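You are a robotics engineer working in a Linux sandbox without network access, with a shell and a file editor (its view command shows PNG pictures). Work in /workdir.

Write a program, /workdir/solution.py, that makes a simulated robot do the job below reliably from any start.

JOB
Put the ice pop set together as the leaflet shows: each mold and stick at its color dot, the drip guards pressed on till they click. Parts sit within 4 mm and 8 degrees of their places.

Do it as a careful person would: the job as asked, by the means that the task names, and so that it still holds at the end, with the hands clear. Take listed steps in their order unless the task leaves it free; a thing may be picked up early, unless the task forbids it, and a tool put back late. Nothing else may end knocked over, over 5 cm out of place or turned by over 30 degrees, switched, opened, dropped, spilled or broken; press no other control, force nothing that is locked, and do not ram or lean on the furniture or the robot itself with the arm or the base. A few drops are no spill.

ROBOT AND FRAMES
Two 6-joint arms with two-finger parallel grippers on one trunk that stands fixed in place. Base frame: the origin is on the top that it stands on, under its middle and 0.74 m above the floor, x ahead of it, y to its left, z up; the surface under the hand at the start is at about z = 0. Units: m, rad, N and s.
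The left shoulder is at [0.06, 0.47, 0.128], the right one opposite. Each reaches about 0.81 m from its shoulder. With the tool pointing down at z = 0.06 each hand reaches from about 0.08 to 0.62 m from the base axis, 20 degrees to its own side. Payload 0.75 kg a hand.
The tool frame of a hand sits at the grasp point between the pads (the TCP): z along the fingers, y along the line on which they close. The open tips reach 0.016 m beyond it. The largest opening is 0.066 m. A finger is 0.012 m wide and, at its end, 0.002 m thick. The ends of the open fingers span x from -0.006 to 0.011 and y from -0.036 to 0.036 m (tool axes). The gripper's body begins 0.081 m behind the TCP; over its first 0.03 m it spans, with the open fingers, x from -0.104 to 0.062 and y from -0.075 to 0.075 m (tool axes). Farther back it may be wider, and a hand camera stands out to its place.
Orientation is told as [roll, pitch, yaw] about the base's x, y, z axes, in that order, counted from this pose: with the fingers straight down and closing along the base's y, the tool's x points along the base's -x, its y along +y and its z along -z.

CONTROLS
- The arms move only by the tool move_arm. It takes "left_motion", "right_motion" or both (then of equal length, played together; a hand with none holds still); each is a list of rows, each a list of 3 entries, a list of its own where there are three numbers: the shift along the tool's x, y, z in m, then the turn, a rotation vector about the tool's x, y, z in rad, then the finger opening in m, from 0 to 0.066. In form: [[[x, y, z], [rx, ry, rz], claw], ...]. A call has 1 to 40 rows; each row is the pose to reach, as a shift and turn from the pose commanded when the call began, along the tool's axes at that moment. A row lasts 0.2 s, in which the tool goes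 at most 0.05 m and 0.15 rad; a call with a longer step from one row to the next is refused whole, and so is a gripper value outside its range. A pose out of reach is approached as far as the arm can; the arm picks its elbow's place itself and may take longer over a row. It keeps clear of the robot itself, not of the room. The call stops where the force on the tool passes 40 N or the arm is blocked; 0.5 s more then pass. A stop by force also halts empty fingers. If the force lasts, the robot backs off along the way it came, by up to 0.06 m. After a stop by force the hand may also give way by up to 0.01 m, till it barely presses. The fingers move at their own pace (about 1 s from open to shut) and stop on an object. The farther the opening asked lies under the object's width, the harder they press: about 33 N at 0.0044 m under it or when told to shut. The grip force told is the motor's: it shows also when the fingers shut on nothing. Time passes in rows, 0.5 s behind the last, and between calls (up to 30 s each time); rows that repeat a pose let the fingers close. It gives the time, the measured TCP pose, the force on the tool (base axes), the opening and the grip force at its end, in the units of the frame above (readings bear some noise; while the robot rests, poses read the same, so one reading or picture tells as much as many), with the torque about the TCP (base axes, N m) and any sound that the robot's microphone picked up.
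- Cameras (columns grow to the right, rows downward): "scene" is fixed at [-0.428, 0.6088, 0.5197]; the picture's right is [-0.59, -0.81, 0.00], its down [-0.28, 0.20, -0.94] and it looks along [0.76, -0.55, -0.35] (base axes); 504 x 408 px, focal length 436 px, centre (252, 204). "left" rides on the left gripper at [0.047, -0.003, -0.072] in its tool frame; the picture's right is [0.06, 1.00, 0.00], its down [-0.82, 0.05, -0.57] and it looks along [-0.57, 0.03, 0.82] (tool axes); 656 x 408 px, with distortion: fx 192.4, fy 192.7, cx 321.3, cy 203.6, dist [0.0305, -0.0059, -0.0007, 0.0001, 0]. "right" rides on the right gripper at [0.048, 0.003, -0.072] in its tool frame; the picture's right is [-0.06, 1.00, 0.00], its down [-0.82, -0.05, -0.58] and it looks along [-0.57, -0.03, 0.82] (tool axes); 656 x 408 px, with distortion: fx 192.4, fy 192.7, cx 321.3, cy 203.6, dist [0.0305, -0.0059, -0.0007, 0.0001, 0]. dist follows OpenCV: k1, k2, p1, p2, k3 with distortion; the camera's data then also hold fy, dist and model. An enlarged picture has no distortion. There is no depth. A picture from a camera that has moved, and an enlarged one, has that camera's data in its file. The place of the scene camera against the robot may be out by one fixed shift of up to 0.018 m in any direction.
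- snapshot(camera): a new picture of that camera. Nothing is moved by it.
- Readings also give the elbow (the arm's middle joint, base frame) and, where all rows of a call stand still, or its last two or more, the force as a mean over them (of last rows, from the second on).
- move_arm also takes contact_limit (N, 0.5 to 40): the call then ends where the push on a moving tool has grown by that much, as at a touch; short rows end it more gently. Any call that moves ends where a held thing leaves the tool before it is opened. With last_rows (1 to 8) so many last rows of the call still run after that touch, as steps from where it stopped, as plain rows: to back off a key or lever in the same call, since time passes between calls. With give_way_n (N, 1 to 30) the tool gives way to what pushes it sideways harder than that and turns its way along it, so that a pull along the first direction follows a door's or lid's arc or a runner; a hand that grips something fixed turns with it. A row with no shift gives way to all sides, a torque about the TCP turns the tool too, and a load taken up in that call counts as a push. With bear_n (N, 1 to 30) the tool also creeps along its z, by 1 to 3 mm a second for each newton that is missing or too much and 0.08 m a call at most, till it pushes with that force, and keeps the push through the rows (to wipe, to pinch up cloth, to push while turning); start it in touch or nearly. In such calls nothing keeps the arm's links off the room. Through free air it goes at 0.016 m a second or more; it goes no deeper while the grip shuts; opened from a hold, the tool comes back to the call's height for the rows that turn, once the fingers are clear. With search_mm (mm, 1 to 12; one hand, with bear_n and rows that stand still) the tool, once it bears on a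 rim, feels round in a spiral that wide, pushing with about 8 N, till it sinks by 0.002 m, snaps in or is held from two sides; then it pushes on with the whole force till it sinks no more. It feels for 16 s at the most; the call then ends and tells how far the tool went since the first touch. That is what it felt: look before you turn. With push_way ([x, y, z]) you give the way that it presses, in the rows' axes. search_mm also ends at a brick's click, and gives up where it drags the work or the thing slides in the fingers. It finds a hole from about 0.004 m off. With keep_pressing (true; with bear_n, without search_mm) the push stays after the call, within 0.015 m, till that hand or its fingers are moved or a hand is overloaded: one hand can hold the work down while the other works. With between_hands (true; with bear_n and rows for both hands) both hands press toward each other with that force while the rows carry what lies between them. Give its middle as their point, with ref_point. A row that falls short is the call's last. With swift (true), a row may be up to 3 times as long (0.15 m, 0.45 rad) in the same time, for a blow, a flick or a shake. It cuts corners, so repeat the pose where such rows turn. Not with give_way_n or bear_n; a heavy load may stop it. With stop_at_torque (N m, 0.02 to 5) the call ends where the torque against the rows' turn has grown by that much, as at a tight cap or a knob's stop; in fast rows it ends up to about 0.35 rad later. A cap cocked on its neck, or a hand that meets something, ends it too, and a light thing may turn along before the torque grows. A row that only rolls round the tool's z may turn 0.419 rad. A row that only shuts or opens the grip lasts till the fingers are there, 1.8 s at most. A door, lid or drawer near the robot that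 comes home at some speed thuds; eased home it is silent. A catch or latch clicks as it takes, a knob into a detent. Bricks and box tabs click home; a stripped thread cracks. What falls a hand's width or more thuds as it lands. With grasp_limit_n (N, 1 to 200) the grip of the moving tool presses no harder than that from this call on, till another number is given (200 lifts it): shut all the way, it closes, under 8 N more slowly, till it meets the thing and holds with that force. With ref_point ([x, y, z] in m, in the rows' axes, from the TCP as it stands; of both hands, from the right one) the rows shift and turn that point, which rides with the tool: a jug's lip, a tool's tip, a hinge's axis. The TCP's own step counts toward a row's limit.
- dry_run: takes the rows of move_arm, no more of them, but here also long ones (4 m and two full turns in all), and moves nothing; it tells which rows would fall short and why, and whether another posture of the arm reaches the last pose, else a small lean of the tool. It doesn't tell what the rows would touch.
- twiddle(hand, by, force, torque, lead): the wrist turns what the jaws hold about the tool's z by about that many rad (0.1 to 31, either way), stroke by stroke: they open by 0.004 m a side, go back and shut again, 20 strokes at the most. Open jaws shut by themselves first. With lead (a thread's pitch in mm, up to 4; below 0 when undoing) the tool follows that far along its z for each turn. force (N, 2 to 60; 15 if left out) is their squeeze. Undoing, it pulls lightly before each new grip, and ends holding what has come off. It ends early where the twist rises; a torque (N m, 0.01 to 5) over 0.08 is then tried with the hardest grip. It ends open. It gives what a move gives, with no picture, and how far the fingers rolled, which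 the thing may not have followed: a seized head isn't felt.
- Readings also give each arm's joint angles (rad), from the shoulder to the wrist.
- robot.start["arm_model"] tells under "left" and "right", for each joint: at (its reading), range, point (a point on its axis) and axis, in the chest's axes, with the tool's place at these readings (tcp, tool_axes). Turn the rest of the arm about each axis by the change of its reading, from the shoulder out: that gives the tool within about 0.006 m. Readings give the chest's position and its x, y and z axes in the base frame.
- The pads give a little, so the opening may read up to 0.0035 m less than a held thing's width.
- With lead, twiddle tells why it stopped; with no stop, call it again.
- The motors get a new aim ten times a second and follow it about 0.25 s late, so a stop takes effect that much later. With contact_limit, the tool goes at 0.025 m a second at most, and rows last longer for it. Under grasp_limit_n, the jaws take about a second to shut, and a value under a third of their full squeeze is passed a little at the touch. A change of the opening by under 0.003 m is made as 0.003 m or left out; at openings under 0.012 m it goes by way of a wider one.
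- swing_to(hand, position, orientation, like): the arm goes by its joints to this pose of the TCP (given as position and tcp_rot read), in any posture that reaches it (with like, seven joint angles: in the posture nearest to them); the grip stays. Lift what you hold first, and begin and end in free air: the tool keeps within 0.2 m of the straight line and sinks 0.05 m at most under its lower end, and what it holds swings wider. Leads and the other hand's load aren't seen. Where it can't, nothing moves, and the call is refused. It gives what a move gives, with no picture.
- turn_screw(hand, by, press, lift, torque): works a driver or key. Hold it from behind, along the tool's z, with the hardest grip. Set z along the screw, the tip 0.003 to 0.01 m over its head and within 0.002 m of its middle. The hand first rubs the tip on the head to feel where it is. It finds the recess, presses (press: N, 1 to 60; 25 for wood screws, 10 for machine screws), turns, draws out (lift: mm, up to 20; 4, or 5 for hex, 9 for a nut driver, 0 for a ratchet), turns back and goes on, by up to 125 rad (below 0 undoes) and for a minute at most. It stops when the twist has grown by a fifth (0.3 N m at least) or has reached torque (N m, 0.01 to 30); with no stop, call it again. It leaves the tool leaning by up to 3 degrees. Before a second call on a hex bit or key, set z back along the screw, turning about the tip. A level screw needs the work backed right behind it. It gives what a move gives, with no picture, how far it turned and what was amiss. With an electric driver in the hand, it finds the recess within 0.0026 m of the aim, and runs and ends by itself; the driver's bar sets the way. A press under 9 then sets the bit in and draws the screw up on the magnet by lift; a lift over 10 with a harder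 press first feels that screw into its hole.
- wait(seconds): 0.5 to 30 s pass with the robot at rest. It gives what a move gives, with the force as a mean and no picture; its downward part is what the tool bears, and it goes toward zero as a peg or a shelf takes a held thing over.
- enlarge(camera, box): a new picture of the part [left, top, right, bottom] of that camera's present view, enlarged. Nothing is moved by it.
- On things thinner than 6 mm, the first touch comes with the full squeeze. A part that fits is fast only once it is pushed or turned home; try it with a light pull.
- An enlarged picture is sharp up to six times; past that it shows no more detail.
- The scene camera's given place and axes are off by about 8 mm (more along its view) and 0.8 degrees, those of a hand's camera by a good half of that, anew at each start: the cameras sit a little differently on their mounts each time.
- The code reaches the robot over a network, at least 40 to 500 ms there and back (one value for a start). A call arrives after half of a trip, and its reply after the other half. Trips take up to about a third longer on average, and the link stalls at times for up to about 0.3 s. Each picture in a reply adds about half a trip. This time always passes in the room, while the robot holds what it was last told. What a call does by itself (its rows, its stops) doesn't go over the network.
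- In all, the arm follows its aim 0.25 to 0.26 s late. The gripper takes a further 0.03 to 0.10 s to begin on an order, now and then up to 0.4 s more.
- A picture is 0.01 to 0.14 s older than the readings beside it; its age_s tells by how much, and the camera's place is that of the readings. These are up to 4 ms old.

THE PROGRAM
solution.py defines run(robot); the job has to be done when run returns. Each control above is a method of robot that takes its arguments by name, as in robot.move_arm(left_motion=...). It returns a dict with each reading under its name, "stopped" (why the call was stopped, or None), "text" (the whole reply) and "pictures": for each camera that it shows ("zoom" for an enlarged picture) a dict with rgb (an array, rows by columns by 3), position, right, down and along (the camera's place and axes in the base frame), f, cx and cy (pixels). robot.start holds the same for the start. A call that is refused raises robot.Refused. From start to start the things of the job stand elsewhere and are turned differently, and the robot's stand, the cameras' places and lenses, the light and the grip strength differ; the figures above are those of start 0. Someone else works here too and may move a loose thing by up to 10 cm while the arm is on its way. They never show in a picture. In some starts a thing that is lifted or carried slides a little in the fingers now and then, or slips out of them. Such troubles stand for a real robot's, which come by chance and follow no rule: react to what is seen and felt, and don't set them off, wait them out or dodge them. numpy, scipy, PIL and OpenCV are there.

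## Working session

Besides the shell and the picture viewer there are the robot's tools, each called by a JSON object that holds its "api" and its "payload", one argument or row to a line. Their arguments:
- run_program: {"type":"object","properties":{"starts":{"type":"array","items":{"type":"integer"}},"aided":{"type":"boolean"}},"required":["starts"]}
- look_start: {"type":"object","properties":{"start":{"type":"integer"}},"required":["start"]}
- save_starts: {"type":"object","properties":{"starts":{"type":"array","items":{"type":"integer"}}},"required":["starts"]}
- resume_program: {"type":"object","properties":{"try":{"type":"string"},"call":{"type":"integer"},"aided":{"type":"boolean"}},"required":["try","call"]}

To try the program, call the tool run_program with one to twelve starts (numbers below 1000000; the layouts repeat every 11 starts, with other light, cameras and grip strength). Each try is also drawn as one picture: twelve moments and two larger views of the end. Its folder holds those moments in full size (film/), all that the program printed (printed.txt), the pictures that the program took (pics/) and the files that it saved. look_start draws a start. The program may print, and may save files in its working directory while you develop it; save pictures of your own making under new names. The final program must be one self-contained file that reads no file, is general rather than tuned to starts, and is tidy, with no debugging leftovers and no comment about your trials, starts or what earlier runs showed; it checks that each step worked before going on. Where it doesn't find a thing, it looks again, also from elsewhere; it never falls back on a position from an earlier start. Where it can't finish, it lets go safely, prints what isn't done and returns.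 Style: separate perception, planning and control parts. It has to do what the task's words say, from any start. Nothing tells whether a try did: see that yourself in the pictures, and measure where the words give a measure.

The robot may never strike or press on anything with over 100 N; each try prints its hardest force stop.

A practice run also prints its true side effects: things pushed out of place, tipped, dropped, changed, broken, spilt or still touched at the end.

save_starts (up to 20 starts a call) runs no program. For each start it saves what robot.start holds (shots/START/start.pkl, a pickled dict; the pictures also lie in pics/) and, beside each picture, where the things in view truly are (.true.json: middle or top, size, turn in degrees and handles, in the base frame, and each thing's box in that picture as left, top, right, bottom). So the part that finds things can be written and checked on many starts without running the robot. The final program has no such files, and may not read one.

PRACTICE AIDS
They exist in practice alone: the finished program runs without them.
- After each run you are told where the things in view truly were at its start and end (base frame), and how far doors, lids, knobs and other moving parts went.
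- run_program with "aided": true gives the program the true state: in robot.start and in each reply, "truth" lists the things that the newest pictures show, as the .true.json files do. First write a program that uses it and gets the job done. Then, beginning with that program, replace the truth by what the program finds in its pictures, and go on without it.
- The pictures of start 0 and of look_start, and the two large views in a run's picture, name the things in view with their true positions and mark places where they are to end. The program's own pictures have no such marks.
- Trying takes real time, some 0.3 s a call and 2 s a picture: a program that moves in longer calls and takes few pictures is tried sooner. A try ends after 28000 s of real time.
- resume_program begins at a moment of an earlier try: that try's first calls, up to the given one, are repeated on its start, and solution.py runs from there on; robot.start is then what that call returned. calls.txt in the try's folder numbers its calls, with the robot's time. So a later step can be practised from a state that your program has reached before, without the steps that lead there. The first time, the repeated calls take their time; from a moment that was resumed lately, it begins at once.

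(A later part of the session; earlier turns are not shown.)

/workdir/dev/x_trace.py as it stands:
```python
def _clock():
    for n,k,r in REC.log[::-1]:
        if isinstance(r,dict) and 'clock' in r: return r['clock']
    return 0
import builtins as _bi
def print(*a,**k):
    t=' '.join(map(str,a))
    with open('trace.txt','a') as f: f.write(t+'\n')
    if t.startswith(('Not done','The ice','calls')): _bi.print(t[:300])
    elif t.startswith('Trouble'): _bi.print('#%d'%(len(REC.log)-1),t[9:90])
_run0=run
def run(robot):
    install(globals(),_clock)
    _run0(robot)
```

```bash
cd /workdir; ls; diff -r src src_027 && echo same
```

```text
build.py
dev
mk.sh
pics
runs
shots
solution.py
src
src_023
src_025
src_026
src_027
src_ctx9a
start0
summ.py
same
```

```bash
cd /workdir; cat build.py; cat mk.sh; wc -l src/*.py; cat dev/tr.sh
```

```text
import glob,sys
parts=[open(f).read().rstrip('\n') for f in sorted(glob.glob('/workdir/src/*.py'))]
text='\n\n\n'.join(parts)+'\n'
open('/workdir/dev/sol.py','w').write(text)
if len(sys.argv)>1 and sys.argv[1]=='final': open('/workdir/solution.py','w').write(text)
elif len(sys.argv)>1:
    extra=''.join(open(f).read()+'\n' for f in sys.argv[1:] if f!='dev')
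    open('/workdir/solution.py','w').write(text+'\n\n'+extra+'\n\n'+open('/workdir/dev/record.py').read())
print(len(text.splitlines()),'lines')
#!/bin/bash
# traced dev build
cd /workdir; python build.py dev dev/trace_hooks.py dev/x_trace.py "$@"
   126 src/a_geometry.py
   107 src/b_robot.py
   195 src/c_parts.py
   501 src/d_perception.py
    84 src/e_calibration.py
   172 src/e_scene.py
   398 src/f_planning.py
   244 src/h_control.py
   485 src/j_job.py
  2312 total
#!/bin/bash
# tr.sh RUN from to [grep -v pattern]
awk -v a=$2 -v b=$3 '{ if ($2 ~ /^#/) c=substr($2,2)+0; if (c>=a && c<=b) print }' ../runs/$1/trace.txt | grep -Ev "${4:-XXXX}" | cut -c1-140
```

```bash
cd /workdir; cat src/a_geometry.py src/b_robot.py src/c_parts.py
```

```text
"""Puts the ice pop set together: molds into the stand, drip guards pressed on, sticks through the guards.

The file runs from the general to the particular: geometry, models, perception, planning, control, and the job.
Poses are 4 x 4 matrices in the base frame; most functions take stacks of them as well.
"""
import itertools
from copy import copy
from dataclasses import dataclass, field, replace

import cv2
import numpy as np
from scipy import ndimage
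from scipy.spatial import ConvexHull
from scipy.spatial.transform import Rotation

# ---------------------------------------------------------------------------------------------------------------------
# Geometry
# ---------------------------------------------------------------------------------------------------------------------

X, Y, Z = 0, 1, 2
MM = 0.001
DEG = np.pi / 180


def make_pose(rotation, position):
    rotation, position = np.asarray(rotation, float), np.asarray(position, float)
    pose = np.zeros(np.broadcast_shapes(rotation.shape[:-2], position.shape[:-1]) + (4, 4))
    pose[..., :3, :3], pose[..., :3, 3], pose[..., 3, 3] = rotation, position, 1
    return pose


def shift(x=0.0, y=0.0, z=0.0):
    return make_pose(np.eye(3), np.stack(np.broadcast_arrays(x, y, z), -1))


def turn(axis, angle):
    i, j = (axis + 1) % 3, (axis + 2) % 3
    pose = np.zeros(np.shape(angle) + (4, 4))
    pose[..., axis, axis] = pose[..., 3, 3] = 1
    pose[..., i, i] = pose[..., j, j] = np.cos(angle)
    pose[..., j, i], pose[..., i, j] = np.sin(angle), -np.sin(angle)
    return pose


def invert(pose):
    back = np.swapaxes(pose[..., :3, :3], -1, -2)
    return make_pose(back, -(back @ pose[..., :3, 3:])[..., 0])


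def place_points(pose, points):
    return points @ np.swapaxes(pose[..., :3, :3], -1, -2) + pose[..., None, :3, 3]


def from_twist(twist):
    """The pose of a shift (first three numbers) and a rotation vector (last three)."""
    twist = np.asarray(twist, float)
    rotation = Rotation.from_rotvec(twist[..., 3:].reshape(-1, 3)).as_matrix()
    return make_pose(rotation.reshape(twist.shape[:-1] + (3, 3)), twist[..., :3])


def to_twist(pose):
    vector = Rotation.from_matrix(pose[..., :3, :3].reshape(-1, 3, 3)).as_rotvec()
    return np.concatenate([pose[..., :3, 3], vector.reshape(pose.shape[:-2] + (3,))], -1)


def blend(start, end, shares):
    """Poses on the straight way from one pose to another."""
    twist = to_twist(invert(start) @ end)
    return start[..., None, :, :] @ from_twist(np.asarray(shares)[:, None] * twist[..., None, :])


def length(vectors):
    return np.linalg.norm(vectors, axis=-1)


def unit(vectors):
    return vectors / (length(vectors)[..., None] + 1e-12)


def apart(first, second):
    """Distance and angle between two poses."""
    twist = to_twist(invert(first) @ second)
    return length(twist[..., :3]), length(twist[..., 3:])


def heading_of(pose):
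    return np.arctan2(pose[..., Y, X], pose[..., X, X])


def levelled(pose, height):
    return shift(pose[X, 3], pose[Y, 3], height) @ turn(Z, heading_of(pose))


def combinations(*axes):
    """Flat arrays that run through every combination of the given values."""
    return [values.ravel() for values in np.meshgrid(*axes, indexing="ij")]


def rounded_outline(half_x, half_y, radius, z, facets=4):
    """Corners of a rounded rectangle, counterclockwise."""
    corners = []
    for quarter, (sx, sy) in enumerate([(1, 1), (-1, 1), (-1, -1), (1, -1)]):
        for angle in (quarter + np.linspace(0, 1, facets + 1)) * np.pi / 2:
            corners.append([sx * (half_x - radius) + radius * np.cos(angle),
                            sy * (half_y - radius) + radius * np.sin(angle), z])
    return np.array(corners)


@dataclass
class Block:
    """An obstacle: a box whose edges along its z are rounded."""
    pose: np.ndarray
    half: tuple
    radius: float = 0.0

    def distance(self, points):
        beyond = np.abs((points - self.pose[:3, 3]) @ self.pose[:3, :3]) - self.half
        x, y, z = beyond[:, X] + self.radius, beyond[:, Y] + self.radius, beyond[:, Z]
        side = np.hypot(np.maximum(x, 0), np.maximum(y, 0)) + np.minimum(np.maximum(x, y), 0) - self.radius
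        return np.hypot(np.maximum(side, 0), np.maximum(z, 0)) + np.minimum(np.maximum(side, z), 0)

    @staticmethod
    def rod(start, end, radius):
        start, end = np.asarray(start, float), np.asarray(end, float)
        rotation = Rotation.align_vectors([end - start], [[0, 0, 1]])[0].as_matrix()
        return Block(make_pose(rotation, (start + end) / 2), (radius, radius, length(end - start) / 2), radius)
# ---------------------------------------------------------------------------------------------------------------------
# Models: the robot
# ---------------------------------------------------------------------------------------------------------------------

SIDES = ("left", "right")
SHOULDER = {"left": np.array([0.06, 0.47, 0.128]), "right": np.array([0.06, -0.47, 0.128])}
JOINT_SIGNS = {"left": np.array([-1, 1, 1, -1, 1, -1]), "right": np.ones(6)}
JOINT_AXES = (Z, Y, Y, X, Y, X)
JOINT_LOW = np.array([-2.9, -1.72, 0.45, -1.9, 0.3, -2.97])
JOINT_HIGH = np.array([2.9, 1.17, 2.9, 1.9, 2.14, 2.97])
UPPER_ARM, FOREARM, HAND = (0.06, 0.0, 0.3), 0.3, 0.2
POINTING_DOWN = turn(Y, np.pi)
WIDEST = 0.066

# Cross sections of a finger from its tip back: z, least and greatest x, inner and outer face beyond the jaw's line.
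FINGER_SECTIONS = MM * np.array([(16, -3, 10, 0, 2), (0, -9, 15, 1.5, 10), (-20, -17, 21, 4, 21),
                                 (-45, -27, 29, 7, 30), (-75, -19, 20, 8, 30)])
# The rest of the hand as boxes (x from, to, y from, to, z from, to): rail, camera, motor, bracket, wrist.
HAND_BOXES = MM * np.array([(-22, 22, -77, 77, -99, -76), (25, 62, -16, 16, -95, -70), (-40, 28, -30, 30, -135, -95),
                            (-118, -40, -26, 26, -138, -95), (-32, 32, -38, 38, -222, -135)])
FIXED_BLOCKS = [Block.rod((0, 0, 0), (0, 0, 0.046), 0.049), Block.rod((0, 0, 0), (0, 0, 0.1), 0.041),
                Block.rod((0, 0, 0.09), (-0.26, 0, 0.8), 0.024)]
for _x, _y, _z in SHOULDER.values():
    FIXED_BLOCKS += [Block.rod((_x, _y, 0), (_x, _y, height), radius) for height, radius in ((0.012, 0.108), (0.08, 0.074), (0.17, 0.062))]
    FIXED_BLOCKS += [Block(shift(_x - 0.14, _y, 0.03), (0.07, 0.06, 0.03))]
# The robot itself keeps its hands, as if they were wide open, this far from its feet.
KEEP_OUT = FIXED_BLOCKS[:3] + [Block.rod((x, y, -0.1), (x, y, 0.09), 0.114) for x, y, _ in SHOULDER.values()]


def link_poses(side, joints):
    """The poses of the six joints and, last, of the tool."""
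    joints = np.asarray(joints, float) - [0, 0, np.pi / 2, 0, 0, 0]
    steps = [shift(*SHOULDER[side]), np.eye(4), shift(*UPPER_ARM), shift(FOREARM), np.eye(4), np.eye(4)]
    poses = [np.eye(4)]
    for index, (step, axis) in enumerate(zip(steps, JOINT_AXES)):
        poses.append(poses[-1] @ step @ turn(axis, joints[..., index]))
    return poses[1:] + [poses[-1] @ shift(HAND) @ turn(Y, np.pi / 2)]


def tool_pose(side, joints):
    return link_poses(side, joints)[-1]


def solve_joints(side, pose):
    """The elbow-up joint angles for a tool pose; not a number where it is out of reach."""
    wrist = pose[..., :3, 3] - HAND * pose[..., :3, Z] - SHOULDER[side]
    upper, reach = length(UPPER_ARM), length(wrist)
    with np.errstate(invalid="ignore"):
        at_shoulder = np.arccos((upper ** 2 + reach ** 2 - FOREARM ** 2) / (2 * upper * reach))
        at_elbow = np.arccos((upper ** 2 + FOREARM ** 2 - reach ** 2) / (2 * upper * FOREARM))
    waist = np.arctan2(wrist[..., Y], wrist[..., X])
    upper_rise = np.arctan2(wrist[..., Z], length(wrist[..., :2])) + at_shoulder
    forearm_dip = np.pi - at_elbow - upper_rise
    shoulder = np.arctan2(UPPER_ARM[Z], UPPER_ARM[X]) - upper_rise
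    rest = invert(turn(Z, waist) @ turn(Y, forearm_dip)) @ pose @ turn(Y, -np.pi / 2)
    return np.stack([waist, shoulder, forearm_dip + np.pi / 2 - shoulder, np.arctan2(rest[..., 1, 0], -rest[..., 2, 0]),
                     np.arccos(np.clip(rest[..., 0, 0], -1, 1)), np.arctan2(rest[..., 0, 1], rest[..., 0, 2])], -1)


def joint_room(joints):
    """How far the joints are from a limit, or from putting the wrist over the waist; below zero where out of reach."""
    shoulder, elbow = joints[..., 1], joints[..., 2]
    ahead = UPPER_ARM[X] * np.cos(shoulder) + UPPER_ARM[Z] * np.sin(shoulder) + FOREARM * np.sin(shoulder + elbow)
    return np.nan_to_num(np.minimum(np.minimum(joints - JOINT_LOW, JOINT_HIGH - joints).min(-1), 5 * ahead - 0.3), nan=-1.0)


def jacobian(side, joints, point=None):
    """Shift of a point on the tool and turn of the tool (rows) for a turn of each joint (columns)."""
    *poses, tool = link_poses(side, joints)
    point = tool[..., :3, 3] if point is None else point
    return np.stack([np.concatenate([np.cross(pose[..., :3, axis], point - pose[..., :3, 3]), pose[..., :3, axis]], -1)
                     for pose, axis in zip(poses, JOINT_AXES)], -1)


def gravity_load(side, joints):
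    """Roughly the torque of the arm's weight on each joint."""
    poses = link_poses(side, joints)
    masses = [(1, 0.8, (0.04, 0, 0.2)), (2, 0.73, (0.19, 0, 0)), (4, 0.11, (0.046, 0, 0)), (5, 0.5, (0.11, 0, 0.01))]
    load = np.zeros(np.shape(joints))
    for link, mass, centre in masses:
        point = place_points(poses[link], np.array([centre]))[..., 0, :]
        load[..., :link + 1] -= 9.81 * mass * jacobian(side, joints, point)[..., Z, :link + 1]
    return load


def finger_corners(opening, sign, sections=FINGER_SECTIONS):
    return np.array([(x, sign * (opening / 2 + y), z) for z, *rest in sections for x in rest[:2] for y in rest[2:]])


def box_surface(box, spacing):
    axes = [np.linspace(low, high, int(np.ceil((high - low) / spacing)) + 1) for low, high in np.reshape(box, (3, 2))]
    points = np.stack(combinations(*axes), -1)
    return points[np.isclose(points[..., None], np.reshape(box, (3, 2))).any((1, 2))]


def hand_spheres(opening):
    """Spheres (x, y, z, radius) that cover the hand with the margin that it needs."""
    spheres = []
    for z in MM * np.array([16, 12, 7, 0, -8, -17, -27, -38, -50, -62, -74]):
        low, high, inner, outer = [np.interp(-z, -FINGER_SECTIONS[:, 0], column) for column in FINGER_SECTIONS.T[1:]]
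        spheres += [(x, sign * (opening / 2 + y), z, 1.2 * MM + 0.04 * (0.016 - z)) for sign in (-1, 1)
                    for x in np.linspace(low, high, 3 if z > -0.01 else 4) for y in (inner, outer)]
    spheres += [(*point, 7 * MM) for point in BODY_POINTS]
    return np.array(spheres)


BODY_POINTS = np.vstack([box_surface(box, spacing) for box, spacing in zip(HAND_BOXES, (0.023, 0.02, 0.04, 0.027, 0.045))])
# ---------------------------------------------------------------------------------------------------------------------
# Models: the parts. Each has its origin in its middle, z up as it finally stands, x across its thin side.
# ---------------------------------------------------------------------------------------------------------------------

CONTOUR, CREASE, MARK = 0, 1, 2


def loft(*outlines):
    """The corners of a convex piece from outlines given in millimetres."""
    return MM * np.vstack([rounded_outline(*outline) for outline in outlines])


def edge_samples(start, end, first, second, kind, spacing):
    """Rows of point, direction, the normals of the faces on either side, kind and length, along one edge."""
    count = max(1, round(length(end - start) / spacing))
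    return [[*(start + (index + 0.5) / count * (end - start)), *unit(end - start), *first, *second, kind,
             length(end - start) / count] for index in range(count)]


class Shape:
    """A part as convex pieces, with flat outlines (marks) on top or below, some seen through a rim (window)."""

    def __init__(self, name, pieces, marks=(), window=None, spacing=2.5 * MM, marks_only=False):
        self.name, self.window = name, window
        self.corners, self.planes, self.main_planes, rows = np.vstack(pieces), [], [], []
        self.half = np.abs(self.corners).max(0)
        self.pieces = pieces
        for corners in pieces:
            hull = ConvexHull(corners)
            self.planes.append(np.unique(hull.equations.round(7), axis=0))
            normals = np.vstack([np.eye(3), -np.eye(3)])
            if np.ptp(corners[:, Z]) > 0.08:
                normals = hull.equations[np.argmax(normals @ hull.equations[:, :3].T, 1), :3]
            self.main_planes.append(np.float32(np.column_stack([normals, -(normals @ corners.T).max(1)])))
            for facet, corner in itertools.product(range(len(hull.simplices)), range(3)):
                other = hull.neighbors[facet, corner]
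                first, second = hull.equations[facet, :3], hull.equations[other, :3]
                if other > facet and first @ second < 0.99999 and not marks_only:
                    start, end = corners[np.delete(hull.simplices[facet], corner)]
                    rows += edge_samples(start, end, first, second, CREASE if first @ second < 0.3 else CONTOUR, spacing)
        for corners in marks:
            facing = (0, 0, np.sign(corners[0, Z]))
            for start, end in zip(corners, np.roll(corners, -1, 0)):
                if length(end - start) > 1e-6:
                    rows += edge_samples(start, end, facing, facing, MARK, spacing)
        rows = np.array(rows)
        self.points, self.directions, self.first, self.second = np.split(rows[:, :12], 4, 1)
        self.kinds, self.lengths = rows[:, 12], rows[:, 13]
        self.filling = self.samples(48)
        self.boxes = [np.column_stack([corners.min(0), corners.max(0)]) for corners in pieces]

    def samples(self, count, margin=1.0 * MM):
        """Points that fill the part, evenly up to its corners."""
        points = np.random.default_rng(0).uniform(-1, 1, (6000, 3)) * self.half
        points = points[np.any([(points @ planes[:, :3].T + planes[:, 3]).max(1) < -margin for planes in self.planes], 0)]
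        chosen, gaps = [], length(points)
        for _ in range(count):
            chosen.append(points[np.argmax(gaps)])
            gaps = np.minimum(gaps if len(chosen) > 1 else np.inf, length(points - chosen[-1]))
        return np.array(chosen)

    def resting(self, rotation):
        """The pose with this rotation in which the part touches the table."""
        return shift(z=-place_points(rotation, self.corners)[..., Z].min(-1)) @ rotation

    def settled(self, pose):
        """The pose turned onto a face on which the part can rest, if it is within some degrees of that; else None."""
        ups = -self.main_planes[0][:, :3].astype(float)
        up = pose[:3, :3] @ ups[np.argmax(ups @ pose[Z, :3])]
        if up[Z] < np.cos(5 * DEG):
            return None
        return make_pose(Rotation.align_vectors([[0, 0, 1]], [up])[0].as_matrix() @ pose[:3, :3], pose[:3, 3])

    def hides(self, eye, points):
        """Which points (in the part's frame) lie behind the part as seen from the eye."""
        hidden = np.zeros(len(points), bool)
        for planes in self.planes:
            at_eye, at_points = planes[:, :3] @ eye + planes[:, 3] + 2e-4, points @ planes[:, :3].T + planes[:, 3] + 2e-4
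            with np.errstate(divide="ignore", invalid="ignore"):
                crossing = at_eye / (at_eye - at_points)
            enters = np.where(at_eye > 0, np.where(at_points < 0, crossing, 2), 0).max(1)
            leaves = np.where((at_eye <= 0) & (at_points > 0), crossing, 1).min(1)
            hidden |= enters < leaves
        return hidden

    def met_by(self, eyes, rays):
        """For each eye and its row of rays (in the part's frame): which meet the part, taken with sharp corners."""
        met = False
        for planes in self.main_planes:
            slopes = np.float32(rays) @ planes[:, :3].T + np.float32(1e-9)
            crossing = -np.float32(eyes @ planes[:, :3].T + planes[:, 3])[:, None] / slopes
            met = met | (np.where(slopes < 0, crossing, 0).max(-1) < np.where(slopes > 0, crossing, np.inf).min(-1))
        return met

    def edges_seen(self, eye):
        """The indices of the edge samples that show from the eye, and which of them lie on the outline."""
        rays = unit(eye - self.points)
        first, second = (self.first * rays).sum(1), (self.second * rays).sum(1)
        mark = self.kinds == MARK
        outline = ~mark & (first * second < 0)
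        seen = outline | ((self.kinds == CREASE) & (first > 0.15) & (second > 0.15))
        seen[seen] = ~self.hides(eye, self.points[seen])
        through = first > 0.15
        if self.window is not None:
            depth = (self.half[Z] - np.abs(self.points[:, Z])) / np.maximum(first, 0.15)
            through &= (depth < 1e-4) | (np.abs(self.points + rays * depth[:, None])[:, :2] < self.window).all(1)
        indices = np.flatnonzero(seen | (mark & through))
        return indices, outline[indices]


SLOT_PITCH, SLOT_Y, DOT_Y = 0.062, 0.008, -0.034
SLOT_X = (np.arange(4) - 1.5) * SLOT_PITCH
DOTS = [loft((7.8, 7.8, 7.8, 9.3)) + (x, DOT_Y, 0) for x in SLOT_X]
STAND = Shape("stand", [loft((130, 50, 9.5, -9), (130, 50, 9.5, 9))],
              [loft((130, 50, 9.5, 9))] + [loft((12, 23, 4.5, 9)) + (x, SLOT_Y, 0) for x in SLOT_X] + DOTS,
              spacing=5 * MM, marks_only=True)
MOLD = Shape("mold", [loft((9.7, 21.4, 2.5, -44.3), (14, 25, 5.3, 44.5))], [loft((12, 23, 3.5, 44.5))])
GUARD = Shape("drip guard", [loft((18, 29, 5.8, -1.5), (18, 29, 5.8, 9)), loft((10.7, 21.9, 2.4, -9), (10.7, 21.9, 2.4, -1))],
              [loft((15.6, 26.6, 4.4, 9)), loft((15.4, 26.5, 4.4, 1.6)), loft((2.7, 7.2, 0.5, 1.2)), loft((2.7, 7.2, 0.5, -9))],
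              window=(15.6 * MM, 26.6 * MM))
STICK = Shape("stick", [(loft((21.8, 10.8, 3.5, -5), (21.8, 10.8, 3.5, 5)) + (34.1 * MM, 0, 0))[:, ::-1],
                        MM * np.array([(x, y * side, z) for x in (-1.5, 1.5) for side in (-1, 1)
                                       for y, z in ((3, -56), (5.7, -48), (5.7, 13))])])

STICK.lengths[np.abs(STICK.directions[:, X]) > 0.99] *= 3  # its short edges tell the most about its place and lean

# The ways in which each part can lie: a turn about one of its axes, in degrees.
RESTS = {STAND: [(X, 0)],
         MOLD: [(X, 0), (X, 180)] + [(axis, angle) for axis in (X, Y) for angle in (70, 88, 106)],
         GUARD: [(X, 0), (X, 180)] + [(axis, angle) for axis in (X, Y) for angle in (25, 55, 90, 155)],
         STICK: [(X, 0), (X, 90), (Y, 70), (Y, 90), (Y, 110)]}
BOARD_TOP = 0.008
MOLD_BOARD_HALF, STICK_BOARD_HALF = np.array([0.085, 0.105]), np.array([0.1, 0.12])
MOLD_HOLDERS = [shift(x, y, 0.012) for x in (-0.042, 0.042) for y in (-0.052, 0.052)]
MOLD_HOLDER_HALF, STICK_HOLDER_HALF = (0.02, 0.031, 0.012), (0.014, 0.014, 0.022)


@dataclass
class Step:
    """How one kind of part goes onto what comes before it (its base), and how it is handled."""
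    base: Shape
    seat: float  # height of its middle over that of its base
    depth: float  # how far it sinks into its base
    leeway: tuple  # how far off its foot may be, across and along, and still go in
    lift: float  # how far it has to rise to come free of a holder
    grips: tuple  # heights at which it can be gripped, the best first
    asides: tuple  # how far off its axis it can be gripped, as a share of the way to its edge
    leans: dict  # the hand's leans against it, in degrees, with their drawbacks; above zero it points to the camera's side
    setbacks: tuple  # how far the pads may stay short of its middle
    wide_cost: float  # drawback of a grip across its wide side
    lookout: tuple  # how far aside of and above its entry it is held to see the base
    drops: tuple  # how far over its seat it may be let go
    rests: tuple  # the ways in which it may be put down for a new grip
    tries: int  # how often its seat is tried before it is put down for a new grip


# From some leans the camera looks straight into a mold's mouth, and cannot tell how it has turned between the pads.
MOLD_LEANS = {0: 0, 15: 0.1, 30: 0.1, 42: 0.3, 52: 0.3, 65: 0.3, 90: 0.75, 135: 0.75, 180: 0.75,
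              -15: 0.75, -30: 2.5, -42: 2.5, -52: 2, -65: 1, -90: 0.75, -135: 0.75}
GUARD_LEANS = {lean: 0.15 * (lean < 0) for lean in MOLD_LEANS}
STICK_LEANS = {12: 0, 20: 0.1, 30: 0.3, -53: 0.25, -58: 0.25}
STEPS = {MOLD: Step(STAND, seat=0.0395, depth=0.014, leeway=(0.002, 0.0018), lift=0.04, grips=(0.028, 0.01), asides=(0,),
                    leans=MOLD_LEANS, setbacks=(0, 0.004, 0.008), wide_cost=0.4, lookout=(0.02, 0.035), drops=(0,),
                    rests=((X, 0), (Y, 87.2), (X, 87.7)), tries=4),
         GUARD: Step(MOLD, seat=0.0475, depth=0.007, leeway=(0.0014, 0.0014), lift=0.03, grips=(0.004,), asides=(0, -0.45, 0.45),
                     leans=GUARD_LEANS, setbacks=(0, 0.003, 0.006, 0.0085, 0.011), wide_cost=1.0, lookout=(0.03, 0.035),
                     drops=(0,), rests=((X, 0), (Y, 90), (X, 90)), tries=4),
         STICK: Step(GUARD, seat=-0.011, depth=0.068, leeway=(0.001, 0.0025), lift=0.05, grips=(0.038,), asides=(0,),
                     leans=STICK_LEANS, setbacks=(0, 0.004, 0.008, 0.011), wide_cost=0.8, lookout=(0.007, 0.022),
                     drops=(0.003, 0.02, 0.035), rests=((X, 90), (Y, 90)), tries=9)}
TRAY_FLOOR = 1.4 * MM


def seat_on_base(shape, slot):
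    return shift(*((SLOT_X[slot], SLOT_Y) if shape is MOLD else (0, 0)), STEPS[shape].seat)


@dataclass(eq=False)
class Part:
    shape: Shape
    colour: int
    pose: np.ndarray
    slot: int = None  # at which slot it is seated

    @property
    def fixed(self):
        return self.shape is STAND or self.slot is not None

    def blocks(self):
        return [Block(self.pose @ shift(*box.mean(1)), np.ptp(box, axis=1) / 2, 1.5 * MM) for box in self.shape.boxes]

    def spheres(self):
        """Spheres (x, y, z, radius) that cover the part."""
        points = place_points(self.pose, np.vstack([box_surface(box, 0.015) for box in self.shape.boxes]))
        return np.column_stack([points, np.full(len(points), 2 * MM)])
```

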